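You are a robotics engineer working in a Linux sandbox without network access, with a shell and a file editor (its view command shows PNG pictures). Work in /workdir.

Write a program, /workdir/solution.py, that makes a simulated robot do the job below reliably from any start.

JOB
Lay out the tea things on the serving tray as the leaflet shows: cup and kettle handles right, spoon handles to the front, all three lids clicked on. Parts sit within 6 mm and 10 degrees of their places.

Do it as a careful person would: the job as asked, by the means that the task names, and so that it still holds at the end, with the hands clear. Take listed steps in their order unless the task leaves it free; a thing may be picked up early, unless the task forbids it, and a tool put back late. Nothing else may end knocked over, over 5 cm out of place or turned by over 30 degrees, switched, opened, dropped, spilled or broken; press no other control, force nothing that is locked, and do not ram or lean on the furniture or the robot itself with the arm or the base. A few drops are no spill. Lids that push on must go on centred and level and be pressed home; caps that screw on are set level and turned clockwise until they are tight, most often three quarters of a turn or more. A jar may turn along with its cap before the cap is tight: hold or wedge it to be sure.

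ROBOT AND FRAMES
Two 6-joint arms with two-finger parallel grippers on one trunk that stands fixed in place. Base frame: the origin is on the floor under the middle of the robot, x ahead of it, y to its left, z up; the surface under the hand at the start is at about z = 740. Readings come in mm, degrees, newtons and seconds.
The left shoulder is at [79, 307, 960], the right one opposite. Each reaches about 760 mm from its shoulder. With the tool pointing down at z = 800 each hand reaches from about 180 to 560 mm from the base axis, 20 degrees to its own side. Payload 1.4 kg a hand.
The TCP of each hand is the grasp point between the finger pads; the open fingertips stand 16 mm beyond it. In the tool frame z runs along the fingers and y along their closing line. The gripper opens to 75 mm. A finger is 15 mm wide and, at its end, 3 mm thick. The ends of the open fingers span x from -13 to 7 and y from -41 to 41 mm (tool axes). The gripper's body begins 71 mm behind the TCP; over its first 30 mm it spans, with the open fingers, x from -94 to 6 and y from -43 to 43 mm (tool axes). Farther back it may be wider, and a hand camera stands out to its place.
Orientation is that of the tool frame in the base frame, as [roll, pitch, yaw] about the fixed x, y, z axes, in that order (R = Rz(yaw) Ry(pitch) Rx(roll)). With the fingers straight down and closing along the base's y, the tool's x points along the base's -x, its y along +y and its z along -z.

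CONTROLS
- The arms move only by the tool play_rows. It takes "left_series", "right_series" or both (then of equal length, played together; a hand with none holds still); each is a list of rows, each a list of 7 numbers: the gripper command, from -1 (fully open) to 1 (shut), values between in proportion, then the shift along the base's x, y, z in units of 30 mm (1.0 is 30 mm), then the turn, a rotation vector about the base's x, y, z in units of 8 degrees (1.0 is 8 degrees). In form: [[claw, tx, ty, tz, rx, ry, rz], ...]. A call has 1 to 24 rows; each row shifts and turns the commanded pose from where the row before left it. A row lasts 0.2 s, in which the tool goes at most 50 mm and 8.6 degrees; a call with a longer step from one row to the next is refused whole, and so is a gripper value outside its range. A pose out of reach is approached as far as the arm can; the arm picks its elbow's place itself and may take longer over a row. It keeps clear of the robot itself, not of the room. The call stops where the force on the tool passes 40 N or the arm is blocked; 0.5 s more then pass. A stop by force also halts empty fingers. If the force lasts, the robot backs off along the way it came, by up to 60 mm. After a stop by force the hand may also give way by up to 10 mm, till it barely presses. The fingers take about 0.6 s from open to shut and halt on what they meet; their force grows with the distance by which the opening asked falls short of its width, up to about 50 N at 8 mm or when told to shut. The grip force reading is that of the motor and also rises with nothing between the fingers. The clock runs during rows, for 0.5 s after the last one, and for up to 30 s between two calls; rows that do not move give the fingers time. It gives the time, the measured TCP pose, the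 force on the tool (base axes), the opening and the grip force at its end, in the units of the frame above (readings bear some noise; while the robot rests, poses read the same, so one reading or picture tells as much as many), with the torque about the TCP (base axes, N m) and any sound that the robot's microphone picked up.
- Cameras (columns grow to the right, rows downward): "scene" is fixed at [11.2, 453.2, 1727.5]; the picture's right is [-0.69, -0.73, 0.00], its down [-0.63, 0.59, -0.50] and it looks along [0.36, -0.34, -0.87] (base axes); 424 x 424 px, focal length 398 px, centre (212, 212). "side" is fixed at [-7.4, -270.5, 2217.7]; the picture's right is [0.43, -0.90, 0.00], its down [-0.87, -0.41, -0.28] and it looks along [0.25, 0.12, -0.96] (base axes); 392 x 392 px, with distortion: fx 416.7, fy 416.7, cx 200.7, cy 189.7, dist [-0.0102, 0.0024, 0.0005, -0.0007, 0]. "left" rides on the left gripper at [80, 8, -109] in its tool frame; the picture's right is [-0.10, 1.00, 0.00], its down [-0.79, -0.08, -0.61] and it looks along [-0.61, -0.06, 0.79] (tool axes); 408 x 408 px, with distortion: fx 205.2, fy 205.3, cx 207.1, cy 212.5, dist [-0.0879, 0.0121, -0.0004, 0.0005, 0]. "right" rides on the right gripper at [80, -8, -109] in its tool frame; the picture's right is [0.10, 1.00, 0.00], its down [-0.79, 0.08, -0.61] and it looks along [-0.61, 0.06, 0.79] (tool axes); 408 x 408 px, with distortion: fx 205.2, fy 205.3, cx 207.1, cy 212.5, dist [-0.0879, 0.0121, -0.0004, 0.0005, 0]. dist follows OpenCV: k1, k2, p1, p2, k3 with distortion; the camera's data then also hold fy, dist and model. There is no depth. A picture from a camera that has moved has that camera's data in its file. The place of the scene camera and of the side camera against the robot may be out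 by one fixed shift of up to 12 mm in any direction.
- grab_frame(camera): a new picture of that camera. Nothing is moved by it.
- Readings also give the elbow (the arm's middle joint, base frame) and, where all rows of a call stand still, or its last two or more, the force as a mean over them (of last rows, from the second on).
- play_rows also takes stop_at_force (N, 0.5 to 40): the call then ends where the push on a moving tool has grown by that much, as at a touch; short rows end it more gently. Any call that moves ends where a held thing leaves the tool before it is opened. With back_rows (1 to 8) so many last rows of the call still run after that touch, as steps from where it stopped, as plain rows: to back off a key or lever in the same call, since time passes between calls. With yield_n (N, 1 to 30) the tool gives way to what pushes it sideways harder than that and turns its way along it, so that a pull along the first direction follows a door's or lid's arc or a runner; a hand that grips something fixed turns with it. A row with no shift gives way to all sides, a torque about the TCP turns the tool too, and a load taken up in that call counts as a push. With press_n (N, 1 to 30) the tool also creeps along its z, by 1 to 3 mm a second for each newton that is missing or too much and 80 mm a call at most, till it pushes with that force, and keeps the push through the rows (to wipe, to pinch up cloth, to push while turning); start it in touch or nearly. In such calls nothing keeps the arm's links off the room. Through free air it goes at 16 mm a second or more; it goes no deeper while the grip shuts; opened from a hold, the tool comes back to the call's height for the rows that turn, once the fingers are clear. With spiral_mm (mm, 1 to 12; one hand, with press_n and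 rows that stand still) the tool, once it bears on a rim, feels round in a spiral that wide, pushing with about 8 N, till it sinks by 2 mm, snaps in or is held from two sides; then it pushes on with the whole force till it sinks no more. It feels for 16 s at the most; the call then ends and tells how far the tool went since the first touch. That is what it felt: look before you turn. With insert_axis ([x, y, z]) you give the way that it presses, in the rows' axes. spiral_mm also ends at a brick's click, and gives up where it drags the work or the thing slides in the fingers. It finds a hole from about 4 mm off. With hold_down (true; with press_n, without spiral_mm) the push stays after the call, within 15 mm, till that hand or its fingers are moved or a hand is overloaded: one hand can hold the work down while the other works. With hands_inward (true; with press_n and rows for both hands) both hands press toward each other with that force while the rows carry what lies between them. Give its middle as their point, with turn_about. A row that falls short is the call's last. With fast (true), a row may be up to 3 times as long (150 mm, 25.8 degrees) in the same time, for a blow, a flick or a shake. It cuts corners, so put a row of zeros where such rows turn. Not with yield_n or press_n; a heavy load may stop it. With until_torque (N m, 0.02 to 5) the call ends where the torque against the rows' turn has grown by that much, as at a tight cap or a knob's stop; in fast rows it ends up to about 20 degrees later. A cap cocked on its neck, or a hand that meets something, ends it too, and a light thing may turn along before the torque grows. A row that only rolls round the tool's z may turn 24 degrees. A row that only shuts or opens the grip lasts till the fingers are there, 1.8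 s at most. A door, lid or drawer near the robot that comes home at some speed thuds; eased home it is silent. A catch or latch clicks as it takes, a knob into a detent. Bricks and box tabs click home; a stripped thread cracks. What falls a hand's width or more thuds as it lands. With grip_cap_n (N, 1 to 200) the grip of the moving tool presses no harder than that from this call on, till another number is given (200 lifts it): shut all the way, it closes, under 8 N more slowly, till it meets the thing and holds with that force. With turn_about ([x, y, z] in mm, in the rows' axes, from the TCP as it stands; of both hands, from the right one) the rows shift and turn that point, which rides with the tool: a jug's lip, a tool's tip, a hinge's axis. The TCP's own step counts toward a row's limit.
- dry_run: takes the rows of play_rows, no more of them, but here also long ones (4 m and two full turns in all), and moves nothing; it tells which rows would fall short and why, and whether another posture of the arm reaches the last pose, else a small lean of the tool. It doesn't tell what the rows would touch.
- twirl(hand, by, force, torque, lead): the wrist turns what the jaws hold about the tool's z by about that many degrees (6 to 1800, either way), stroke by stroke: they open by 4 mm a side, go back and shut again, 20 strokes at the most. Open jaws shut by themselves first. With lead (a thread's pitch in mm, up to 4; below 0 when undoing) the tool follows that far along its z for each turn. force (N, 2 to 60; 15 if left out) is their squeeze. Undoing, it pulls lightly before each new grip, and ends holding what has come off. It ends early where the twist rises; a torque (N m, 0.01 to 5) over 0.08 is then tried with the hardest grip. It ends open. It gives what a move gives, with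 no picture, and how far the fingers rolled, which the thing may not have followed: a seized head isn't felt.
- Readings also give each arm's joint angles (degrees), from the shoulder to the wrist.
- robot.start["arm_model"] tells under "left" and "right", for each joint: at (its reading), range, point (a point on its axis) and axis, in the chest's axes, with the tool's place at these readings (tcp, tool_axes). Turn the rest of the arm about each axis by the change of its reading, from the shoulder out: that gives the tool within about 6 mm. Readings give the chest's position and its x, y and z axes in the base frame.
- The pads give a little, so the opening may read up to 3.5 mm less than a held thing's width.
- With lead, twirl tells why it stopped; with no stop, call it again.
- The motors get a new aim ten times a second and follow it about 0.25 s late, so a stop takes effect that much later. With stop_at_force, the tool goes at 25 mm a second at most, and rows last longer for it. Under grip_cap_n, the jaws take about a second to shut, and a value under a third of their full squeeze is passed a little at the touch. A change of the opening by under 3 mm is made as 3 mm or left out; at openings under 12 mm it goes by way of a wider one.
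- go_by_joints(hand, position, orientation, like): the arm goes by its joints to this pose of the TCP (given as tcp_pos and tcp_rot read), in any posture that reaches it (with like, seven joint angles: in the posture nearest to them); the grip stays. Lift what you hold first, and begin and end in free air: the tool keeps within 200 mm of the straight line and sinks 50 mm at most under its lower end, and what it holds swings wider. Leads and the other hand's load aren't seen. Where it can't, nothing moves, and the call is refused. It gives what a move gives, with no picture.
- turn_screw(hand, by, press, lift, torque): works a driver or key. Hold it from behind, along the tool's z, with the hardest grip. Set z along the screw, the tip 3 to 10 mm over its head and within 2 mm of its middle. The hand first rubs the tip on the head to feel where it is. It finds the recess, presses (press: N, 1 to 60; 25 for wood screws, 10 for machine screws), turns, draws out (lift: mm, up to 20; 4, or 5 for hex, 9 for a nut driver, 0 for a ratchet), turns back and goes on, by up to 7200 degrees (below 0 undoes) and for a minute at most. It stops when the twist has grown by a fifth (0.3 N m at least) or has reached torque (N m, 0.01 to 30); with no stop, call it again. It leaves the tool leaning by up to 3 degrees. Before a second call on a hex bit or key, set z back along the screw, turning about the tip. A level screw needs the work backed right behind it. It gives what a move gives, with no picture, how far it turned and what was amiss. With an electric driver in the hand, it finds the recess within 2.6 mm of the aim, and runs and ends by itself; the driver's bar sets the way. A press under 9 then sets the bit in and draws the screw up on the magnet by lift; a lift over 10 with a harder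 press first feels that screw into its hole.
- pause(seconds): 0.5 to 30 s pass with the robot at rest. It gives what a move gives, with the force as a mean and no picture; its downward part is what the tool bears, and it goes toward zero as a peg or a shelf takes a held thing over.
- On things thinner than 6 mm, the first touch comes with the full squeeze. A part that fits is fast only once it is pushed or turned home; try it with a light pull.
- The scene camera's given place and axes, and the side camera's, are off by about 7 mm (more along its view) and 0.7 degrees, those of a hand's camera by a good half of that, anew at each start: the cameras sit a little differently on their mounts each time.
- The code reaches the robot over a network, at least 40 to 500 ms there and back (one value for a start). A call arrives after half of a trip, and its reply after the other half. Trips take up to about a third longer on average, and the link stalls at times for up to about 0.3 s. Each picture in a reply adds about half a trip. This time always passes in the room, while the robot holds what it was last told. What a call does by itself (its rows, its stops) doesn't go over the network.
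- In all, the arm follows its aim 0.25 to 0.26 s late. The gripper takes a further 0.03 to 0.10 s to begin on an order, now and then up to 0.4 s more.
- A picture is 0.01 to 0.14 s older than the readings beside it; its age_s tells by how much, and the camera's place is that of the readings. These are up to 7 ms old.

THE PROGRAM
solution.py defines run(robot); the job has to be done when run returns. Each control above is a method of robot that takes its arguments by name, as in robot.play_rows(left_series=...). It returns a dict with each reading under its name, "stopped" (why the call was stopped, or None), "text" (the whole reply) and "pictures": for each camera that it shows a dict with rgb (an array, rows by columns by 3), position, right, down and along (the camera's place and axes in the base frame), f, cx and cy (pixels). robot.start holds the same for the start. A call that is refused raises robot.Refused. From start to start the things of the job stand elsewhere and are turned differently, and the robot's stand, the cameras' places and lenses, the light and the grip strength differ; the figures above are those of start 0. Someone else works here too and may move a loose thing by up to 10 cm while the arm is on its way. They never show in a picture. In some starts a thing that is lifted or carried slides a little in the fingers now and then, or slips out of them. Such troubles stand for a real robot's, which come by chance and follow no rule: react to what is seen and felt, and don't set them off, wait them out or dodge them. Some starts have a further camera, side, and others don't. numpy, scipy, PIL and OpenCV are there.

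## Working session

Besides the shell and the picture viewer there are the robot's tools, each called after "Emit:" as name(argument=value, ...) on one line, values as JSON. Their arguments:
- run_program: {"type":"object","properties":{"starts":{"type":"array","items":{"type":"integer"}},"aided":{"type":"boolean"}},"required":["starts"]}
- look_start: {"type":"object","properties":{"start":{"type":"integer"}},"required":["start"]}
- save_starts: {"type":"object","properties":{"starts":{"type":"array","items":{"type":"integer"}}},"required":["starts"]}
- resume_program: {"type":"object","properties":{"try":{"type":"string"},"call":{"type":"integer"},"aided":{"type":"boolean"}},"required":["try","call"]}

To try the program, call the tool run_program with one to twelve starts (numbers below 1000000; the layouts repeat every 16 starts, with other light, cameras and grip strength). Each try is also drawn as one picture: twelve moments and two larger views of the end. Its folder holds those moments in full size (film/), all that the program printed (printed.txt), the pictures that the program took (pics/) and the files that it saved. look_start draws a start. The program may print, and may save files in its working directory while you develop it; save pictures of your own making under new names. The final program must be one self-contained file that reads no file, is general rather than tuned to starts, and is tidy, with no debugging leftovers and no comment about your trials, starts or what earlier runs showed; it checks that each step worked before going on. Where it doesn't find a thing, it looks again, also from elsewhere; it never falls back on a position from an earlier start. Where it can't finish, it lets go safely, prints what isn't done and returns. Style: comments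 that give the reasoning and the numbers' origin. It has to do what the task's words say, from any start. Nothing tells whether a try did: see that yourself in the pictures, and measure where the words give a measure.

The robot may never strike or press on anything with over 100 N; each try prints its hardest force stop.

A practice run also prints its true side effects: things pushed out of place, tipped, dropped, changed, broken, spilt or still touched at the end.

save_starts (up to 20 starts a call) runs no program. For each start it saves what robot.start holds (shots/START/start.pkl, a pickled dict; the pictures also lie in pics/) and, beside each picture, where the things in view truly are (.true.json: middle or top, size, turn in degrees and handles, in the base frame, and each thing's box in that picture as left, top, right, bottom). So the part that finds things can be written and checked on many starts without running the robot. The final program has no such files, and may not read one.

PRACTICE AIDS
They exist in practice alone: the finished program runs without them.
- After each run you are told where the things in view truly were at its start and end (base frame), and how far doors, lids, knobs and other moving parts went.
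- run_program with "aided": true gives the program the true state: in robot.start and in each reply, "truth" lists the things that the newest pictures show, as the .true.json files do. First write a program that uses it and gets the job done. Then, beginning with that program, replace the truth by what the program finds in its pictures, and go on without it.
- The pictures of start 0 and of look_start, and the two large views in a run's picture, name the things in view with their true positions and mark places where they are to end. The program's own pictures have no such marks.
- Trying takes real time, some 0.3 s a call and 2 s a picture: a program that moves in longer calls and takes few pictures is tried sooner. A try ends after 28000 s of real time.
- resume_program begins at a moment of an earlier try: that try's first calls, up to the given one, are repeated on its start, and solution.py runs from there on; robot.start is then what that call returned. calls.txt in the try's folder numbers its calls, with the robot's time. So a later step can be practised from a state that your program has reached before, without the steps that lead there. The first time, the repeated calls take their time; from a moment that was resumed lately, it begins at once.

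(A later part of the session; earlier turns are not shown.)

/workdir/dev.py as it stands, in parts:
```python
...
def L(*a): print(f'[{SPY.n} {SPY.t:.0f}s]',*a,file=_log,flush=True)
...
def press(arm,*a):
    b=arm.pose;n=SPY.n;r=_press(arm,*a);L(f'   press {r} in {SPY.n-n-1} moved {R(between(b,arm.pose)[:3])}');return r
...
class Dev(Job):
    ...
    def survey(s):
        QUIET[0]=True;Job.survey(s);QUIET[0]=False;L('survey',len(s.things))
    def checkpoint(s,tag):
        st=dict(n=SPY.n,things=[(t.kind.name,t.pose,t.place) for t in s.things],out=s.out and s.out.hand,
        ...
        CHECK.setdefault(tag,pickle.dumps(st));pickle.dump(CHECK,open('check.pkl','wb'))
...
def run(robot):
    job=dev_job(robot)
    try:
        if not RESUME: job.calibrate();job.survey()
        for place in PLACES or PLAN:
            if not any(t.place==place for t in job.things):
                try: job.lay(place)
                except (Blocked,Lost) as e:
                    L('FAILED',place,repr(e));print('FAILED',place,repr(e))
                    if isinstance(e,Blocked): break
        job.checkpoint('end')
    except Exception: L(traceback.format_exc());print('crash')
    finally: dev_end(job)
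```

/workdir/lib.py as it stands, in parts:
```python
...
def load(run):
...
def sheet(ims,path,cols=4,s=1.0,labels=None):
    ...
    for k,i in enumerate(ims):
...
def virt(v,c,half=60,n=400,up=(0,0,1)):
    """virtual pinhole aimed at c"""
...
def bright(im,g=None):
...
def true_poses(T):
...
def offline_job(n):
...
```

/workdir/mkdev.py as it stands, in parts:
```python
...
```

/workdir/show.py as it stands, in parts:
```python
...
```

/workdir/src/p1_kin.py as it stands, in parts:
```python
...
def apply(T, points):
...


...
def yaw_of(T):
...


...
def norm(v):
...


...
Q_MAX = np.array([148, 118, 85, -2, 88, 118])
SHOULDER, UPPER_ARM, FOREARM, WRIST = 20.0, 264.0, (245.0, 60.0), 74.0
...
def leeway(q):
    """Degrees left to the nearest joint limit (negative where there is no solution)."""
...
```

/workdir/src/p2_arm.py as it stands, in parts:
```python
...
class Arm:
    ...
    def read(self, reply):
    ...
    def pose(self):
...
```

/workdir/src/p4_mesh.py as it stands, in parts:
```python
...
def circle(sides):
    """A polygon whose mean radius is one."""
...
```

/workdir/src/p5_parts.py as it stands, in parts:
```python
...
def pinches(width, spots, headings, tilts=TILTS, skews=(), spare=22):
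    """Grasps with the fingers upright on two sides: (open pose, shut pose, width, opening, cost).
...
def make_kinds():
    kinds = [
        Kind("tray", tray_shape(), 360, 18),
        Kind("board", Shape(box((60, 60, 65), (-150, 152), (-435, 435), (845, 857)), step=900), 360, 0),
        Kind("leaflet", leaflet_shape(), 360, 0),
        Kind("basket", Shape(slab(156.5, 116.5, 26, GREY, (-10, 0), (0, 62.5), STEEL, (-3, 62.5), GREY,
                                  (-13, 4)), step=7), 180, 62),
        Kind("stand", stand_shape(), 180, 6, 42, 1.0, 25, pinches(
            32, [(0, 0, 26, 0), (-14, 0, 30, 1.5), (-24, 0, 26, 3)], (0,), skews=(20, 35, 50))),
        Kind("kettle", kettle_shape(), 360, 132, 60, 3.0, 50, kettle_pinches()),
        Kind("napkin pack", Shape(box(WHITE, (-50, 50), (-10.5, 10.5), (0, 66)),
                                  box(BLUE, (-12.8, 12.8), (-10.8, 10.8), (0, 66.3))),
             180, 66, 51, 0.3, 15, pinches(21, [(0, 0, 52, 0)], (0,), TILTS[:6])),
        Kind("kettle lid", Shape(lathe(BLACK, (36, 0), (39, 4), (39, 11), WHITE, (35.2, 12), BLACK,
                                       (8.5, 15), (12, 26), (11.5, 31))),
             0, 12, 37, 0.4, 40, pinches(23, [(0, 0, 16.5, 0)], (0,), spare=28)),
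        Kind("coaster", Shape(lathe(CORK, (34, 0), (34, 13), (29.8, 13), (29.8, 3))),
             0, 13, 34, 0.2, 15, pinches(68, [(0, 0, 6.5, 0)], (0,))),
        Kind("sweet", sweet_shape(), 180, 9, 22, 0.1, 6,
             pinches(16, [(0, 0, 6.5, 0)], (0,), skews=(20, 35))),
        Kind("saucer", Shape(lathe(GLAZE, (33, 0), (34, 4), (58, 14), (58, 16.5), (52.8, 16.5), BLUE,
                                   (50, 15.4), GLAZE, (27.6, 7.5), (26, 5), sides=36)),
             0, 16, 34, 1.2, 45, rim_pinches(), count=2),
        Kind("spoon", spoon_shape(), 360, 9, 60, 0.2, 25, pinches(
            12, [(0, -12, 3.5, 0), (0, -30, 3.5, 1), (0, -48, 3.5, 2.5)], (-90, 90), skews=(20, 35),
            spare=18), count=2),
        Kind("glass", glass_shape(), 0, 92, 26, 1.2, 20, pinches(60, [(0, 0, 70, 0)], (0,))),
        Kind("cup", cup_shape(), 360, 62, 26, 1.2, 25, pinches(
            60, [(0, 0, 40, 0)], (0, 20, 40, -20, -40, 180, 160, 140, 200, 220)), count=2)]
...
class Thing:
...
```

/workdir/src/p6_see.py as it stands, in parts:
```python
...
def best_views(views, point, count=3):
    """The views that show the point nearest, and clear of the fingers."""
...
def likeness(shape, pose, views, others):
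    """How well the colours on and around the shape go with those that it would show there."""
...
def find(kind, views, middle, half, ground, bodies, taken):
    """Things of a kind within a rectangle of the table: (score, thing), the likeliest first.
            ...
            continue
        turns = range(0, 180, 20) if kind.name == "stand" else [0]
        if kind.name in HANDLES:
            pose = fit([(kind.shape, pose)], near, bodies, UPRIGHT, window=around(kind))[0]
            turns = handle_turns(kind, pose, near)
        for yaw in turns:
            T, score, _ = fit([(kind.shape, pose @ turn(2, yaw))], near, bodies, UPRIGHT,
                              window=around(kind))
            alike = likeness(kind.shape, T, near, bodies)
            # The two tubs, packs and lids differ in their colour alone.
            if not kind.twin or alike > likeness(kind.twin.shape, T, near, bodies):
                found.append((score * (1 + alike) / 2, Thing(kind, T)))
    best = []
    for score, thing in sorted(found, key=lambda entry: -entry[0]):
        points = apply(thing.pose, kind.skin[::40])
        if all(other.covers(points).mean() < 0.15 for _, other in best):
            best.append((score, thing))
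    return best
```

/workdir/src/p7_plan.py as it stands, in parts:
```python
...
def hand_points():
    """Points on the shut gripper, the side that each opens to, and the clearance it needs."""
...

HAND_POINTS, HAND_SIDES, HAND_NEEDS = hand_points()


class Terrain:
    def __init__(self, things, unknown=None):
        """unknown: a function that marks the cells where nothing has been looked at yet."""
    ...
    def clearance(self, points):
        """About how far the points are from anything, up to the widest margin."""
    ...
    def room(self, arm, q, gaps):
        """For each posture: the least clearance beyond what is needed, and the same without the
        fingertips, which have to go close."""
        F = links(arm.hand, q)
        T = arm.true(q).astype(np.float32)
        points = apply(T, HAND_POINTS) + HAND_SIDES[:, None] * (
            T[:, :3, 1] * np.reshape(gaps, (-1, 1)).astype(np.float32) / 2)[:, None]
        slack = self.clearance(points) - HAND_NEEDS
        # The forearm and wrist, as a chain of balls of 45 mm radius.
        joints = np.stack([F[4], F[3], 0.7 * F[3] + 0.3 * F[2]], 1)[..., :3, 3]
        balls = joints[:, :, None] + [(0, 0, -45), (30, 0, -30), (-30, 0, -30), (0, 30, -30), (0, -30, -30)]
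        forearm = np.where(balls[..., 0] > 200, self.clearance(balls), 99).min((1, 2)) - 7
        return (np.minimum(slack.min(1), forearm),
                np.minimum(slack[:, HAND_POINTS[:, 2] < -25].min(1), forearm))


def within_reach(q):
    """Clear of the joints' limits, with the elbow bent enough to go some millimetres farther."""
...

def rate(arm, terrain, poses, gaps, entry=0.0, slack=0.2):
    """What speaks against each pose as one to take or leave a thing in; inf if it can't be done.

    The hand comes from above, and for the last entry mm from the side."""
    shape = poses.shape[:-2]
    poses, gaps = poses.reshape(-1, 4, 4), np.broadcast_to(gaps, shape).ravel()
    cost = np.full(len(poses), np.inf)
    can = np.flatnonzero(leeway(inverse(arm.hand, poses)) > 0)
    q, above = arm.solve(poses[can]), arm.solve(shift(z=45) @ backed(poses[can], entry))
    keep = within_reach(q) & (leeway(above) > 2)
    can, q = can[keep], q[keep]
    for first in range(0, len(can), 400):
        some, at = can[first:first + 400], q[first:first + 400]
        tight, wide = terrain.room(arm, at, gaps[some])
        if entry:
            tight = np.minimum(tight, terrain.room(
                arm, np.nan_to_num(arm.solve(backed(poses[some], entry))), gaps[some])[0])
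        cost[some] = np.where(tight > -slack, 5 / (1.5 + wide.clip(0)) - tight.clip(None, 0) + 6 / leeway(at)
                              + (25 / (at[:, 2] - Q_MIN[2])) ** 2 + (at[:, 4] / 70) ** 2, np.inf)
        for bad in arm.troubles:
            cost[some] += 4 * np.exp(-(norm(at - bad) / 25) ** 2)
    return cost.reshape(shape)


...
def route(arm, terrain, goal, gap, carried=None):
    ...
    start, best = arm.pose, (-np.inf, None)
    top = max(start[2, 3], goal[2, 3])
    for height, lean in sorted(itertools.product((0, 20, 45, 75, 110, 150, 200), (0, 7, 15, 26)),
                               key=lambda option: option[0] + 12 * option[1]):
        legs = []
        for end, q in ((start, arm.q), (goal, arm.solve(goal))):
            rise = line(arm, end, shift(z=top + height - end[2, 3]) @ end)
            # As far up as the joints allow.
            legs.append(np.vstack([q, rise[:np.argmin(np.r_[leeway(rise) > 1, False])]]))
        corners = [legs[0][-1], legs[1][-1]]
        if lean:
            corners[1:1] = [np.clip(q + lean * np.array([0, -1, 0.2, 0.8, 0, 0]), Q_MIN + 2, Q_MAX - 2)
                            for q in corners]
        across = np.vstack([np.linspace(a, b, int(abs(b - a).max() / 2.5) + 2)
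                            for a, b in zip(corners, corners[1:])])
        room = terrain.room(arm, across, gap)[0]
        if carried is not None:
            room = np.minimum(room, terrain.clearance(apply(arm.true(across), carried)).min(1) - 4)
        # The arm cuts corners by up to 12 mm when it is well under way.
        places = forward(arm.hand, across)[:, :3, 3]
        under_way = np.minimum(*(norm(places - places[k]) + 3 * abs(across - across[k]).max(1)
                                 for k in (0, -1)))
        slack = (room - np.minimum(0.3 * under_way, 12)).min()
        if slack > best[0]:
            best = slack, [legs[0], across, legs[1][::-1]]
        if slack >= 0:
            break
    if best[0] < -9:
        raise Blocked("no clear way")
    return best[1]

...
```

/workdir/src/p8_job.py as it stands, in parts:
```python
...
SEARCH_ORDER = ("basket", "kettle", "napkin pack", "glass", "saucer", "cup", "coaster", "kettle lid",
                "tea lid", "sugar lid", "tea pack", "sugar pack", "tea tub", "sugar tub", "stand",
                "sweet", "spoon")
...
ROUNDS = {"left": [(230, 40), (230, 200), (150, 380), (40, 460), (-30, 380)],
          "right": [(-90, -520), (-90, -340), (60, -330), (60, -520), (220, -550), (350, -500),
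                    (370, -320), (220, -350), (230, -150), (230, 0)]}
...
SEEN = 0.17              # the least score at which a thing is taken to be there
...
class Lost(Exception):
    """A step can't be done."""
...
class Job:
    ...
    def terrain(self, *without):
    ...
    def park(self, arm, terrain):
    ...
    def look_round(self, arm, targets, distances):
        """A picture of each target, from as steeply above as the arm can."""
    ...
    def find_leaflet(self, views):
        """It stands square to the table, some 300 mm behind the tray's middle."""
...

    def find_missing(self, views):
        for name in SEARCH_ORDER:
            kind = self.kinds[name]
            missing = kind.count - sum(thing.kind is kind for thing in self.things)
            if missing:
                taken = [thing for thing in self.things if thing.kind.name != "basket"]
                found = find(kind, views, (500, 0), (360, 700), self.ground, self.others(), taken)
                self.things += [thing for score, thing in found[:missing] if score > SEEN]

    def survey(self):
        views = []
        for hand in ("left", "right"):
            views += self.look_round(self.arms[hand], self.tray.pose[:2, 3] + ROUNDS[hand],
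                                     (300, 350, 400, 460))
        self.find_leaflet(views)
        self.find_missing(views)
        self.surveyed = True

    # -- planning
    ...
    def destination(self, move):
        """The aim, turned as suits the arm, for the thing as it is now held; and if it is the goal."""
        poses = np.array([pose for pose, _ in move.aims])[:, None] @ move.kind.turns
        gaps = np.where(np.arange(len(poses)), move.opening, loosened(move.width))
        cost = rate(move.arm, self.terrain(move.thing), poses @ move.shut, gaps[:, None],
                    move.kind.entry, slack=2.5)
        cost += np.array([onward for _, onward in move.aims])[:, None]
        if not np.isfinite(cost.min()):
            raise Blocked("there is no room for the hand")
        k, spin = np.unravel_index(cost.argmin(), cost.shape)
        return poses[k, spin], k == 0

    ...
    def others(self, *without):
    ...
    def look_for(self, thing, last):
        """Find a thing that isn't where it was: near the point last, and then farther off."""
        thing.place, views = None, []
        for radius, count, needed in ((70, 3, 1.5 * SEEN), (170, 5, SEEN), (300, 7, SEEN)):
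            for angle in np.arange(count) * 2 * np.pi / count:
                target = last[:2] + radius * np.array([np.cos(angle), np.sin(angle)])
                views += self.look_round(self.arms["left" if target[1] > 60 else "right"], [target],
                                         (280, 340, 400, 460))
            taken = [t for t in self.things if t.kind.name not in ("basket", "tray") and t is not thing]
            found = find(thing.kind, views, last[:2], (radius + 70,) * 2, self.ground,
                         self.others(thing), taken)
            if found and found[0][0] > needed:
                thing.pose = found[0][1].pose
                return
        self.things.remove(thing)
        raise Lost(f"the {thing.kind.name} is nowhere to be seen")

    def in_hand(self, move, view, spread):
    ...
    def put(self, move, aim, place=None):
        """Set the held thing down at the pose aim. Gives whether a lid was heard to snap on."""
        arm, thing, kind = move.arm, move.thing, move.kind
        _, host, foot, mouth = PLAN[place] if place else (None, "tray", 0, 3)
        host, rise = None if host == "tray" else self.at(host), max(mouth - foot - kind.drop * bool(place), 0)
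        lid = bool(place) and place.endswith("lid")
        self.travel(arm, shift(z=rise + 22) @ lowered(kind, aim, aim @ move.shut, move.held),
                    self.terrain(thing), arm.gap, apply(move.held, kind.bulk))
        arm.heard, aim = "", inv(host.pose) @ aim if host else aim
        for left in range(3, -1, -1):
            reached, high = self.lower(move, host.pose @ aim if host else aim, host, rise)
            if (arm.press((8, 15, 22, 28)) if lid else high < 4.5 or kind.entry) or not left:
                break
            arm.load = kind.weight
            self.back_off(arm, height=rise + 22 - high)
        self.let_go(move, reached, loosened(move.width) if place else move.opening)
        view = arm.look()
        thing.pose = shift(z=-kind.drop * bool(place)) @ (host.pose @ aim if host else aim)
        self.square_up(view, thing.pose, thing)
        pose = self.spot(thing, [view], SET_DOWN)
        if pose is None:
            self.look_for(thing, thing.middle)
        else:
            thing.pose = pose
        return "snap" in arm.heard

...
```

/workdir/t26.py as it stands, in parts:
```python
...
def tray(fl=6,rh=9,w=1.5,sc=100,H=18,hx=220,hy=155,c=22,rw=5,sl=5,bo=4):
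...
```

```bash
cd /workdir && python3 - <<'EOF'
import re
p='src/p7_plan.py';s=open(p).read()
s=s.replace('''HAND_POINTS, HAND_SIDES, HAND_NEEDS = hand_points()
''','''HAND_POINTS, HAND_SIDES, HAND_NEEDS = hand_points()
# The fifth joint's motor, a drum that stands out from the wrist, in the frame of the fourth link.
MOTOR_POINTS = np.array([(x, *point) for x, radius in ((38, 37), (64, 37), (90, 37), (90, 18))
                         for point in circle(12) * radius - (0, WRIST)])
''')
s=s.replace('''        forearm = np.where(balls[..., 0] > 200, self.clearance(balls), 99).min((1, 2)) - 7
''','''        limb = np.concatenate([balls.reshape(len(T), -1, 3), apply(F[3], MOTOR_POINTS)], 1)
        forearm = np.where(limb[..., 0] > 200, self.clearance(limb), 99).min(1) - 7
''')
s=s.replace("keep = within_reach(q) & (leeway(above) > 2)","keep = within_reach(q) & (leeway(above) > 3)")
s=s.replace("np.argmin(np.r_[leeway(rise) > 1, False])","np.argmin(np.r_[leeway(rise) > 3, False])")
s=s.replace("Q_MIN + 2, Q_MAX - 2)","Q_MIN + 5, Q_MAX - 5)")
s=s.replace("slack = (room - np.minimum(0.3 * under_way, 12)).min()","slack = (room - np.minimum(0.3 * under_way, 12))[under_way > 8].min(initial=0)")
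open(p,'w').write(s)
p='src/p5_parts.py';s=open(p).read()
s=s.replace("(-435, 435), (845, 857))","(-435, 435), (795, 857))")
open(p,'w').write(s)
p='src/p8_job.py';s=open(p).read()
s=s.replace("arm.press((8, 15, 22, 28))","arm.press((8, 15, 22, 28, 33))")
open(p,'w').write(s)
EOF
cat t41.py; cat t39.py; cat t42.py; ls runs | tr '\n' ' '; ls shots | tr '\n' ' '
```

```text
from lib import *
def plan(n,show):
    job,d,V=offline_job(n);job.things=[Thing(job.kinds[a],P) for a,P in pickle.load(open(f'v/things{n}.pkl','rb'))];job.tray=job.things[0];job.surveyed=True
    t0=time.time();out=[]
    for place,(name,host,foot,mouth) in PLAN.items():
        c=[t for t in job.things if t.kind.name==name and not t.place]
        if not c: out.append(f'{place} MISSING!!');continue
        try: goal=job.goal(place)
        except StopIteration: continue
        cost,m,th=min([(*job.choose(t,goal),t) for t in c],key=lambda o:o[0])
        o=place.replace('left ','L').replace('right ','R').replace('sugar','s').replace('tea','t').replace('kettle','k')
        if m is None: o+=' NONE!!'
        else:
            o+=f' {cost:.0f}'
            for hop in range(4):
                if m is None: o+=' LOST!!';break
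                z=m.open[:3,2];o+=f"{m.arm.hand[0]}{np.degrees(np.arccos(-z[2]))*(1 if m.open[2,0]<=0 else -1):.0f}"+('s' if abs(m.open-m.shut).max()>0 else '')
                aim,final=job.destination(m)
                if final: break
                th.pose=aim;o+=f'>{np.round(aim[:2,3]).astype(int).tolist()}'.replace(' ','');_,m=job.choose(th,goal)
        th.pose=goal;th.place=place
        if '!!' in o or any(s in place for s in show): out.append(o)
    print(n,'|'.join(out),f'{time.time()-t0:.0f}s')
for n in sys.argv[2:]: plan(int(n),sys.argv[1].split(','))
from lib import *
for n in map(int,sys.argv[1:]):
    job,d,V=offline_job(n);t=time.time();job.find_leaflet(V);job.find_missing(V);TP=true_poses(d['truth']);o=''
    for th in job.things:
        if th.kind.name in TP:
            Q=min(TP[th.kind.name],key=lambda Q:norm(th.pose[:2,3]-Q[:2,3]));e=norm(th.pose[:2,3]-Q[:2,3]);a=wrap(yaw_of(th.pose)-yaw_of(Q),th.kind.period) if th.kind.period else 0
            if e>20 or abs(a)>5: o+=f' {th.kind.name}(!!{e:.0f},{a:.0f})'
    print(n,len(job.things),f'{time.time()-t:.0f}s',o)
    pickle.dump([(t.kind.name,t.pose) for t in job.things],open(f'v/things{n}.pkl','wb'))
from lib import *
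for a in sys.argv[1:]:
    n,place=a.split(':');job,c,goal=job_at(int(n),place);th=c[0];k=th.kind
    print(a,np.round(th.pose[:2,3]),round(float(yaw_of(th.pose))),'\n PICK',why(job,th,th.pose,k.opens,k.openings,2),'\n PUT',why(job,th,goal,k.shuts,k.loose,2))
002_start6 003_start0 004_start0 005_start12 005_start16 005_start5 005_start7 006_start12 006_start16 006_start5 006_start7 007_start1 007_start2 008_start1 009_start1 010_start0 010_start7 011_start1 011_start2 011_start3 011_start4 011_start5 011_start6 011_start8 012_start10 012_start11 012_start12 012_start13 012_start14 012_start15 012_start9 013_start3 014_start0 015_start14 016_start14 016_start3 017_start14 018_start14 019_start14 020_start14 021_start14 022_start14 0 1 10 11 12 13 14 15 2 3 4 5 6 7 8 9 
```

```bash
cd /workdir && export OMP_NUM_THREADS=1 && (python3 t41.py "zzz" 0 1 2 3 4 5 6 7 > /tmp/a.txt 2>&1 & python3 t41.py "zzz" 8 9 10 11 12 13 14 15 > /tmp/b.txt 2>&1; wait; cat /tmp/a.txt /tmp/b.txt)
```

```text
0  18s
1  16s
2  10s
3  17s
4 sweet NONE!! 15s
5  18s
6  11s
7  11s
8  13s
9  16s
10  15s
11  14s
12 tea MISSING!!|sweet NONE!! 11s
13  15s
14  15s
15  18s
```

```bash
cd /workdir && export OMP_NUM_THREADS=1 && python3 t42.py 4:sweet 2>&1 | cut -c1-170; python3 - <<'EOF'
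from lib import *
for n in (4,12):
    T=pickle.load(open(f'v/things{n}.pkl','rb'))
    sw=[P for a,P in T if a=='sweet'][0]
    print(n,'sweet',np.round(sw[:3,3]),round(float(yaw_of(sw))),[(a,np.round(P[:2,3]-sw[:2,3]).astype(int).tolist()) for a,P in T if norm(P[:2,3]-sw[:2,3])<200])
EOF
```

```text
4:sweet [ 543. -126.] -1 
 PICK r: reach 36/36/78
    f23 tilt 52 at [536, -130, 761] room -0.2 hand -0.2 pt [6, 25, -64] w [457, -109, 795] q [17, 43, 26, -120, -11, -11]
    f8 tilt 28 at [538, -129, 763] room -1.5 hand -1.5 pt [90, 21, -107] w [418, -184, 816] q [20, 49, -3, -74, -5, -14]
  l: reach 16/15/78
    f12 tilt 38 at [537, -121, 763] room -101.0 hand -101.0 pt [90, -21, -107] w [414, -57, 792] q [-42, 78, -56, -58, -2, -5]
    f15 tilt 46 at [536, -123, 762] room -103.5 hand -103.5 pt [72, -10, -122] w [404, -82, 795] q [-44, 70, -38, -75, -15, -17] 
 PUT r: reach 41/41/78
    f1 tilt -20 at [311, -105, 771] room 0.6 hand 0.6 pt [-12, 0, 16] w [299, -100, 752] q [51, 46, 7, -37, 14, -39]
    f2 tilt 0 at [311, -108, 768] room 0.6 hand 0.6 pt [-7, 1, 16] w [298, -101, 752] q [45, 32, 25, -57, 2, -47]
  l: reach 37/37/78
    f14 tilt 46 at [311, -97, 768] room 0.6 hand 0.6 pt [6, 0, 16] w [324, -105, 752] q [-50, 40, 23, -99, 29, 30]
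    f15 tilt 46 at [311, -97, 768] room 0.6 hand 0.6 pt [6, 0, 16] w [324, -105, 752] q [-50, 40, 23, -99, 29, 30]
4 sweet [ 543. -126.  740.] -1 [('leaflet', [81, 178]), ('tea tub', [29, -86]), ('sugar tub', [-5, -177]), ('sweet', [0, 0]), ('spoon', [39, 89]), ('spoon', [-8, 84])]
12 sweet [641. -42. 740.] 95 [('leaflet', [35, 158]), ('sugar pack', [29, -192]), ('sweet', [0, 0]), ('spoon', [-54, 145]), ('spoon', [-58, -7])]
```

```bash
cd /workdir && export OMP_NUM_THREADS=1 && python3 - <<'EOF'
p='src/p7_plan.py';s=open(p).read()
s=s.replace('''def rate(arm, terrain, poses, gaps, entry=0.0, slack=0.2):
    """What speaks against each pose as one to take or leave a thing in; inf if it can't be done.

    The hand comes from above, and for the last entry mm from the side."""''','''def rate(arm, terrain, poses, gaps, entry=0.0, fuss=8.0):
    """What speaks against each pose as one to take or leave a thing in; inf if it can't be done.

    The hand comes from above, and for the last entry mm from the side. Up to 2.5 mm of the needed
    clearance may lack, each at the cost fuss."""''')
s=s.replace('''np.where(tight > -slack, 5 / (1.5 + wide.clip(0)) - tight.clip(None, 0) + 6 / leeway(at)
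''','''np.where(tight > -2.5, 5 / (1.5 + wide.clip(0)) - fuss * tight.clip(None, 0) + 6 / leeway(at)
''')
open(p,'w').write(s)
p='src/p8_job.py';s=open(p).read()
s=s.replace("move.kind.entry, slack=2.5)","move.kind.entry, fuss=1.0)")
open(p,'w').write(s)
p='src/p5_parts.py';s=open(p).read()
s=s.replace('''             pinches(16, [(0, 0, 6.5, 0)], (0,), skews=(20, 35))),''','''             pinches(16, [(0, 0, 6.5, 0)], (0,), skews=(20, 35))
             + pinches(27, [(0, 0, 2.5, 3)], (90,), skews=(20,), spare=36)),''')
open(p,'w').write(s)
EOF
python3 t41.py sweet 4 12; python3 - <<'EOF'
from lib import *
job,d,V=offline_job(12);TP=true_poses(d['truth'])
T=pickle.load(open('v/things12.pkl','rb'));print([(a,np.round(P[:2,3]).astype(int).tolist()) for a,P in T if 'tub' in a or 'lid' in a or 'tray' in a]);print({k:np.round(TP[k][0][:3,3]) for k in('tea tub','sugar tub','tray')})
job.things=[Thing(job.kinds[a],P) for a,P in T];job.tray=job.things[0]
c=TP['tea tub'][0][:3,3]+(0,0,20)
near=best_views(V,c,4);print([ (v.i,round(norm(v.eye-c))) for v in near])
sheet([bright(virt(v,c,110,300).rgb) for v in near],'v/a.png',4)
taken=[t for t in job.things if t.kind.name!='basket']
for nm_ in('tea tub','sugar tub'): print([(round(s,2),np.round(t.pose[:2,3])) for s,t in find(job.kinds[nm_],V,c[:2],(80,80),job.ground,job.others(),taken)])
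EOF
```

```text
4 sweet 10r15>[530,-343]r15 13s
12 tea MISSING!!|sweet 12r38s 11s
[('tray', [370, 129]), ('kettle lid', [616, 224]), ('tea lid', [568, -388]), ('sugar lid', [522, -498]), ('sugar tub', [568, -303])]
{'tea tub': array([ 553., -204.,  740.]), 'sugar tub': array([ 572., -296.,  740.]), 'tray': array([368., 134., 740.])}
[(13, 307), (11, 367), (12, 368), (8, 379)]
[(np.float64(0.15), array([ 536., -214.]))]
[(np.float64(0.25), array([ 551., -211.]))]
```

View /workdir/v/a.png

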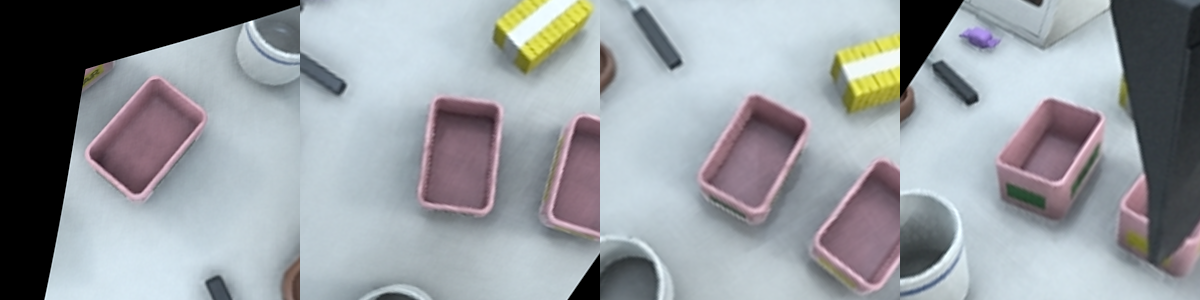

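```bash
cd /workdir && export OMP_NUM_THREADS=1 && python3 - <<'EOF'
p='src/p6_see.py';s=open(p).read()
s=s.replace('''            alike = likeness(kind.shape, T, near, bodies)
            # The two tubs, packs and lids differ in their colour alone.
            if not kind.twin or alike > likeness(kind.twin.shape, T, near, bodies):
                found.append((score * (1 + alike) / 2, Thing(kind, T)))
''','''            # The two tubs, packs and lids differ in a colour alone, which may show only from aside.
            wide = best_views(views, T[:3, 3], 8)
            if not kind.twin or likeness(kind.shape, T, wide, bodies) > likeness(kind.twin.shape, T, wide, bodies):
                found.append((score * (1 + likeness(kind.shape, T, near, bodies)) / 2, Thing(kind, T)))
''')
open(p,'w').write(s)
p='src/p8_job.py';s=open(p).read()
s=s.replace('''    def find_missing(self, views):
        for name in SEARCH_ORDER:
            kind = self.kinds[name]
            missing = kind.count - sum(thing.kind is kind for thing in self.things)
            if missing:
                taken = [thing for thing in self.things if thing.kind.name != "basket"]
                found = find(kind, views, (500, 0), (360, 700), self.ground, self.others(), taken)
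                self.things += [thing for score, thing in found[:missing] if score > SEEN]

    def survey(self):
        views = []
        for hand in ("left", "right"):
            views += self.look_round(self.arms[hand], self.tray.pose[:2, 3] + ROUNDS[hand],
                                     (300, 350, 400, 460))
        self.find_leaflet(views)
        self.find_missing(views)
        self.surveyed = True
''','''    def missing(self, name):
        return self.kinds[name].count - sum(thing.kind.name == name for thing in self.things)

    def find_missing(self, views):
        for name in filter(self.missing, SEARCH_ORDER):
            taken = [thing for thing in self.things if thing.kind.name != "basket"]
            found = find(self.kinds[name], views, (500, 0), (360, 700), self.ground, self.others(), taken)
            self.things += [thing for score, thing in found[:self.missing(name)] if score > SEEN]

    def survey(self):
        """Look over the whole table, and again from other places while things are missing."""
        views = []
        for aside in ((0, 0), (45, 70), (-45, -70)):
            for hand in ("left", "right"):
                views += self.look_round(self.arms[hand], self.tray.pose[:2, 3] + ROUNDS[hand] + aside,
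                                         (300, 350, 400, 460))
            if self.missing("leaflet"):
                self.find_leaflet(views)
            self.find_missing(views)
            if not any(map(self.missing, SEARCH_ORDER)):
                break
        self.surveyed = True
''')
open(p,'w').write(s)
EOF
(python3 t39.py 0 1 2 3 4 5 6 7 > /tmp/a.txt 2>&1 & python3 t39.py 8 9 10 11 12 13 14 15 > /tmp/b.txt 2>&1; wait; cat /tmp/a.txt /tmp/b.txt | tr '\n' '|')
```

```text
0 22 23s |1 22 21s |2 22 21s |3 22 21s |4 22 21s |5 22 22s |6 22 21s |7 22 21s |8 22 22s |9 22 21s |10 22 21s |11 22 20s |12 22 21s |13 22 22s |14 22 21s |15 22 21s |
```

```bash
cd /workdir && python3 - <<'EOF'
p='src/p8_job.py';s=open(p).read()
s=s.replace('''        self.things.remove(thing)
        raise Lost(f"the {thing.kind.name} is nowhere to be seen")
''','''        self.things.remove(thing)
        self.survey()
''')
open(p,'w').write(s)
p='dev.py';s=open(p).read()
s=s.replace('''        job.checkpoint('end')
''','''        job.checkpoint('end');job.park(job.out,job.terrain())
''')
s=s.replace("QUIET[0]=True;Job.survey(s);","L('SURVEY');QUIET[0]=True;Job.survey(s);")
open(p,'w').write(s)
EOF
python3 mkdev.py
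```

```text
(no output)
```

Emit:
run_program(starts=[0,1,2,3], aided=true)

```text
start 0: the program ran to its end; ended at 688 s after 420 calls; force stops 0; side effects: none; picture: runs/023_start0/film.png
truly, at the start (base frame, mm): serving tray middle [318.0, 43.0, 749.0], turned -92.0 degrees; small guest kettle middle [434.0, 428.0, 810.0], turned -85.0 degrees; small fluted glass middle [259.0, 469.0, 790.0], turned -85.0 degrees; banded napkin pack middle [284.0, 360.0, 777.0], turned 5.0 degrees; rimmed cork coaster middle [397.0, -573.0, 746.0], turned -120.0 degrees; round napkin stand middle [696.0, -489.0, 768.0], turned -65.0 degrees; blue-rimmed saucer middle [222.0, -326.0, 748.0], turned -87.0 degrees; blue-banded cup middle [371.0, -247.0, 771.0], turned -170.0 degrees; black-handled spoon middle [530.0, 4.0, 745.0], turned 16.0 degrees; blue-rimmed saucer middle [237.0, -500.0, 748.0], turned -70.0 degrees; blue-banded cup middle [355.0, -354.0, 771.0], turned -172.0 degrees; black-handled spoon middle [587.0, -22.0, 745.0], turned -3.0 degrees; pink tea tub middle [516.0, -266.0, 760.0], turned -93.0 degrees; tea bag pack middle [719.0, -348.0, 757.0], turned 26.0 degrees; pink sugar tub middle [463.0, -342.0, 760.0], turned -100.0 degrees; sugar sachet pack middle [551.0, -172.0, 757.0], turned 165.0 degrees
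truly, at the end (base frame, mm): serving tray middle [318.0, 43.0, 749.0], turned -92.0 degrees; small guest kettle middle [384.0, -111.0, 812.0], turned -92.0 degrees; small fluted glass middle [259.0, 469.0, 790.0], turned -85.0 degrees; banded napkin pack middle [411.0, 196.0, 789.0], turned -92.0 degrees; rimmed cork coaster middle [397.0, -573.0, 746.0], turned -120.0 degrees; round napkin stand middle [410.0, 195.0, 776.0], turned 88.0 degrees; blue-rimmed saucer middle [222.0, -326.0, 748.0], turned -87.0 degrees; blue-banded cup middle [371.0, -247.0, 771.0], turned -170.0 degrees; black-handled spoon middle [530.0, 4.0, 745.0], turned 16.0 degrees; blue-rimmed saucer middle [614.0, -222.0, 748.0], turned -87.0 degrees; blue-banded cup middle [355.0, -354.0, 771.0], turned -172.0 degrees; black-handled spoon middle [587.0, -22.0, 745.0], turned -3.0 degrees; pink tea tub middle [410.0, 105.0, 766.0], turned -92.0 degrees; tea bag pack middle [411.0, 105.0, 767.0], turned 89.0 degrees; pink sugar tub middle [408.0, 25.0, 766.0], turned -93.0 degrees; sugar sachet pack middle [407.0, 24.0, 767.0], turned 86.0 degrees
FAILED right saucer Blocked('the arm fell short')
cpu 62

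start 1: the program ran to its end; ended at 476 s after 261 calls; force stops 0; side effects: none; picture: runs/023_start1/film.png
truly, at the start (base frame, mm): serving tray middle [314.0, 40.0, 749.0], turned -94.0 degrees; small guest kettle middle [431.0, 469.0, 810.0], turned -85.0 degrees; small fluted glass middle [256.0, 509.0, 790.0], turned -85.0 degrees; banded napkin pack middle [282.0, 401.0, 777.0], turned 5.0 degrees; rimmed cork coaster middle [372.0, -513.0, 746.0], turned -16.0 degrees; round napkin stand middle [743.0, -384.0, 768.0], turned 135.0 degrees; blue-rimmed saucer middle [213.0, -304.0, 748.0], turned -82.0 degrees; blue-banded cup middle [356.0, -265.0, 771.0], turned -160.0 degrees; black-handled spoon middle [530.0, -42.0, 745.0], turned 6.0 degrees; blue-rimmed saucer middle [208.0, -453.0, 748.0], turned -85.0 degrees; blue-banded cup middle [370.0, -371.0, 771.0], turned 170.0 degrees; black-handled spoon middle [587.0, -33.0, 745.0], turned -3.0 degrees; pink tea tub middle [611.0, -286.0, 760.0], turned 111.0 degrees; tea bag pack middle [615.0, -168.0, 757.0], turned -132.0 degrees; pink sugar tub middle [478.0, -295.0, 760.0], turned -91.0 degrees; sugar sachet pack middle [745.0, -191.0, 757.0], turned 84.0 degrees
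truly, at the end (base frame, mm): serving tray middle [314.0, 40.0, 749.0], turned -94.0 degrees; small guest kettle middle [373.0, -115.0, 812.0], turned -94.0 degrees; small fluted glass middle [256.0, 509.0, 790.0], turned -85.0 degrees; banded napkin pack middle [413.0, 190.0, 787.0], turned -94.0 degrees; rimmed cork coaster middle [372.0, -513.0, 746.0], turned -16.0 degrees; round napkin stand middle [412.0, 190.0, 774.0], turned -94.0 degrees; blue-rimmed saucer middle [213.0, -304.0, 748.0], turned -82.0 degrees; blue-banded cup middle [356.0, -265.0, 771.0], turned -160.0 degrees; black-handled spoon middle [530.0, -42.0, 745.0], turned 6.0 degrees; blue-rimmed saucer middle [208.0, -453.0, 748.0], turned -85.0 degrees; blue-banded cup middle [370.0, -371.0, 771.0], turned 170.0 degrees; black-handled spoon middle [587.0, -33.0, 745.0], turned -3.0 degrees; pink tea tub middle [406.0, 98.0, 766.0], turned 86.0 degrees; tea bag pack middle [404.0, 100.0, 767.0], turned -95.0 degrees; pink sugar tub middle [401.0, 20.0, 766.0], turned -93.0 degrees; sugar sachet pack middle [399.0, 20.0, 767.0], turned 87.0 degrees
crash
cpu 45

start 2: the program ran to its end; ended at 235 s after 91 calls; force stops 1, the hardest at 40 N; side effects: none; picture: runs/023_start2/film.png
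truly, at the start (base frame, mm): serving tray middle [375.0, 58.0, 749.0], turned -93.0 degrees; small guest kettle middle [474.0, 465.0, 810.0], turned -95.0 degrees; small fluted glass middle [310.0, 538.0, 790.0], turned -95.0 degrees; banded napkin pack middle [315.0, 427.0, 777.0], turned -5.0 degrees; rimmed cork coaster middle [398.0, -533.0, 746.0], turned -71.0 degrees; round napkin stand middle [731.0, -436.0, 768.0], turned -34.0 degrees; blue-rimmed saucer middle [276.0, -279.0, 748.0], turned -86.0 degrees; blue-banded cup middle [411.0, -236.0, 771.0], turned -179.0 degrees; black-handled spoon middle [582.0, -46.0, 745.0], turned -10.0 degrees; blue-rimmed saucer middle [264.0, -461.0, 748.0], turned 87.0 degrees; blue-banded cup middle [427.0, -394.0, 771.0], turned 63.0 degrees; black-handled spoon middle [644.0, 2.0, 745.0], turned -5.0 degrees; pink tea tub middle [581.0, -260.0, 760.0], turned -88.0 degrees; tea bag pack middle [605.0, -163.0, 757.0], turned -34.0 degrees; pink sugar tub middle [535.0, -342.0, 760.0], turned -83.0 degrees; sugar sachet pack middle [758.0, -295.0, 757.0], turned -71.0 degrees
truly, at the end (base frame, mm): serving tray middle [375.0, 58.0, 749.0], turned -93.0 degrees; small guest kettle middle [474.0, 465.0, 810.0], turned -95.0 degrees; small fluted glass middle [310.0, 538.0, 790.0], turned -95.0 degrees; banded napkin pack middle [315.0, 427.0, 777.0], turned -5.0 degrees; rimmed cork coaster middle [398.0, -533.0, 746.0], turned -71.0 degrees; round napkin stand middle [737.0, -433.0, 768.0], turned -41.0 degrees; blue-rimmed saucer middle [276.0, -279.0, 748.0], turned -86.0 degrees; blue-banded cup middle [411.0, -236.0, 771.0], turned -179.0 degrees; black-handled spoon middle [582.0, -46.0, 745.0], turned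 -10.0 degrees; blue-rimmed saucer middle [264.0, -461.0, 748.0], turned 87.0 degrees; blue-banded cup middle [427.0, -394.0, 771.0], turned 63.0 degrees; black-handled spoon middle [644.0, 2.0, 745.0], turned -5.0 degrees; pink tea tub middle [581.0, -260.0, 760.0], turned -88.0 degrees; tea bag pack middle [605.0, -163.0, 757.0], turned -34.0 degrees; pink sugar tub middle [535.0, -342.0, 760.0], turned -83.0 degrees; sugar sachet pack middle [758.0, -295.0, 757.0], turned -71.0 degrees
FAILED stand Blocked('the arm fell short')
cpu 36

start 3: the program ran to its end; ended at 698 s after 379 calls; force stops 1, the hardest at 40 N; side effects: wt sugar tub lid is still touched; picture: runs/023_start3/film.png
truly, at the start (base frame, mm): serving tray middle [302.0, 45.0, 749.0], turned -90.0 degrees; small guest kettle middle [458.0, 501.0, 810.0], turned -81.0 degrees; small fluted glass middle [281.0, 530.0, 790.0], turned -81.0 degrees; banded napkin pack middle [314.0, 423.0, 777.0], turned 9.0 degrees; rimmed cork coaster middle [377.0, -518.0, 746.0], turned 113.0 degrees; round napkin stand middle [635.0, -523.0, 768.0], turned -14.0 degrees; blue-rimmed saucer middle [209.0, -308.0, 748.0], turned -85.0 degrees; blue-banded cup middle [354.0, -266.0, 771.0], turned -150.0 degrees; black-handled spoon middle [518.0, 47.0, 745.0], turned 1.0 degrees; blue-rimmed saucer middle [200.0, -512.0, 748.0], turned -178.0 degrees; blue-banded cup middle [367.0, -404.0, 771.0], turned 175.0 degrees; black-handled spoon middle [566.0, 29.0, 745.0], turned 0.0 degrees; pink tea tub middle [480.0, -283.0, 760.0], turned -92.0 degrees; tea bag pack middle [778.0, -351.0, 757.0], turned 6.0 degrees; pink sugar tub middle [555.0, -168.0, 760.0], turned 6.0 degrees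; sugar sachet pack middle [715.0, -249.0, 757.0], turned 158.0 degrees
truly, at the end (base frame, mm): serving tray middle [302.0, 45.0, 749.0], turned -90.0 degrees; small guest kettle middle [371.0, -107.0, 812.0], turned -93.0 degrees; small fluted glass middle [281.0, 530.0, 790.0], turned -81.0 degrees; banded napkin pack middle [387.0, 207.0, 787.0], turned -91.0 degrees; rimmed cork coaster middle [377.0, -518.0, 746.0], turned 113.0 degrees; round napkin stand middle [388.0, 202.0, 774.0], turned 89.0 degrees; blue-rimmed saucer middle [209.0, -308.0, 748.0], turned -85.0 degrees; blue-banded cup middle [354.0, -266.0, 771.0], turned -150.0 degrees; black-handled spoon middle [518.0, 47.0, 745.0], turned 1.0 degrees; blue-rimmed saucer middle [200.0, -512.0, 748.0], turned -178.0 degrees; blue-banded cup middle [367.0, -404.0, 771.0], turned 175.0 degrees; black-handled spoon middle [566.0, 29.0, 745.0], turned 0.0 degrees; pink tea tub middle [391.0, 111.0, 766.0], turned -90.0 degrees; tea bag pack middle [778.0, -351.0, 757.0], turned 6.0 degrees; pink sugar tub middle [389.0, 29.0, 789.0], turned 91.0 degrees; sugar sachet pack middle [388.0, 30.0, 790.0], turned -90.0 degrees
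FAILED tea pack Lost('no way to bring the tea pack')
crash
cpu 49
```

```bash
cd /workdir && cat > lg.sh <<'EOF'
#!/bin/bash
# lg.sh run [from-regex] [to-regex]
f=/workdir/runs/$1/log.txt
awk -v a="$2" -v b="$3" 'a==""||$0~a{p=1} p&&b!=""&&$0~b{exit} p' $f | grep -v settle | sed 's/^\[\([0-9]*\) [0-9]*s\]/\1/; s/, /,/g; s/  */ /g; s/-0\.0/0/g; s/\.0\([],]\)/\1/g' | cut -c1-${W:-150}
EOF
cat > sm.sh <<'EOF'
#!/bin/bash
# one line per run: attempts per place and troubles
for r in "$@"; do echo "== $r"; python3 - "$r" <<'PY'
import sys,re
out=[];n=0;ev=[]
for l in open(f'/workdir/runs/{sys.argv[1]}/log.txt'):
    t=l.split('] ',1)[-1].strip()
    if t.startswith('take'): n+=1
    elif t.startswith('RECOVER'): ev.append('R:'+re.sub(r"Blocked\(|['\")]",'',t[8:].split(' gap')[0])[:22])
    elif t.startswith('LOOK FOR'): ev.append('LF')
    elif t.startswith('SURVEY') and out: ev.append('SV')
    elif t.startswith('!!') and 'stopped=None snap' not in t: ev.append('!'+t.split('stopped=')[1][:26].replace('None','').strip())
    elif t.startswith('press False'): ev.append('nosnap')
    elif t.startswith('= '):
        m=re.match(r'= (.*?) ?(TRUE \[(.*?), (.*?)\] yaw (\S+) z .* tilt (\S+))?$',t);p=m[1].replace('left ','L').replace('right ','R').replace('sugar ','s').replace('tea ','t').replace('kettle ','k')
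        s=p+(f'*{n}' if n!=1 else '')
        if m[2]:
            e=(float(m[3])**2+float(m[4])**2)**.5
            if e>4.5 or abs(float(m[5]))>6 or float(m[6])>4: s+=f' BAD({e:.0f}mm,{m[5]},t{m[6]})'
        if ev or s!=p: out.append(s+(' '+str(ev).replace("'",'') if ev else ''))
        else: out.append('.')
        n=0;ev=[]
    elif t.startswith('FAILED'): out.append(t[:70])
    elif 'Error' in t or re.match(r'\w*(Blocked|Lost|StopIteration)',t): out.append('CRASH '+t[:90])
print(' '.join(out))
PY
done
EOF
chmod +x lg.sh sm.sh; ./sm.sh 023_start{0,1,2,3}; ./lg.sh 023_start2 STAND; tail -12 runs/023_start1/log.txt | cut -c1-150
```

```text
== 023_start0
. . . . . tpack*2 BAD(5mm,0.0,t0) . slid*2 . . Rsaucer*2 BAD(354mm,0.0,t0) [R:the arm fell short] FAILED right saucer Blocked('the arm fell short')
== 023_start1
. . . . . . . slid [R:the arm fell short]
== 023_start2
stand BAD(698mm,52.0,t0) [!stopped in row 2 (right ha, R:stopped in row 2 (righ] FAILED stand Blocked('the arm fell short')
== 023_start3
. . sugar*2 [R:it isnt there, LF] . spack*2 tpack*0 BAD(603mm,-84.0,t0) FAILED tea pack Lost('no way to bring the tea pack') . slid*2 [nosnap, R:the arm fell short, !stopped in row 1 (right ha, R:stopped in row 1 (righ] CRASH ValueError: cannot convert float NaN to integer
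83 STAND cpu 36
83 take stand at [720,-438,740] right tilt 46 at [702,-427,785] open 54 skew False
85 fit v[39] stand d=[-4,-4.8,0.6,0.1,0.1,-5.3] s=0.64 n=124
87 !! play_rows stopped=stopped in row 2 (right hand): the force on the tool passed its limit at 40 N (the readings are from after the stop); the comm
87 RECOVER Blocked('stopped in row 2 (right hand): the force on the tool passed its limit at 40 N (the readings are from after the stop); the commande
88 grip 54 gap 53.8 F 0 moved [2.8,-0.3,4.5]
89 = stand TRUE [629.7,301] yaw 52.0 z [0,56] tilt 0
89 FAILED stand Blocked('the arm fell short')
  File "solution.py", line 476, in play
    reply = self.robot.play_rows(**{self.hand + "_series": rows.tolist()}, **options)
  File "solution.py", line 2043, in g
    s.n+=1;r=f(**k);s.t=r.get('t',s.t)
             ~^^^^^
           ~~~~~~~~~~~~^^
Refused: -1.0026666666666664 is not a number from -1 to 1
```

```bash
cd /workdir && grep -A8 STAND runs/023_start2/log.txt | cut -c1-330; sed -n 84,92p runs/023_start2/calls.txt | cut -c1-260; python3 show.py 023_start2 39 39:r
```

```text
[83 196s] STAND cpu 36
[83 196s]   take stand at [720.0, -438.0, 740.0] right tilt 46 at [702, -427, 785] open 54 skew False
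[85 223s]    fit v[39] stand d=[-4.0, -4.8, 0.6, 0.1, 0.1, -5.3] s=0.64 n=124
[87 228s]    !! play_rows stopped=stopped in row 2 (right hand): the force on the tool passed its limit at 40 N (the readings are from after the stop); the commanded pose is now the measured one None
[87 228s]   RECOVER Blocked('stopped in row 2 (right hand): the force on the tool passed its limit at 40 N (the readings are from after the stop); the commanded pose is now the measured one') gap 53.8
[88 230s]    grip 54 gap 53.8 F 0 moved [2.8, -0.3, 4.5]
[89 231s]  = stand TRUE [629.7, 301.0] yaw 52.0 z [0.0, 56.0] tilt 0
[89 231s] FAILED stand Blocked('the arm fell short')
84 223.1 s play_rows
85 223.6 s grab_frame
86 226.6 s play_rows
87 227.9 s play_rows
88 229.5 s play_rows
89 230.7 s play_rows
90 232.1 s go_by_joints
91 234.7 s play_rows
```

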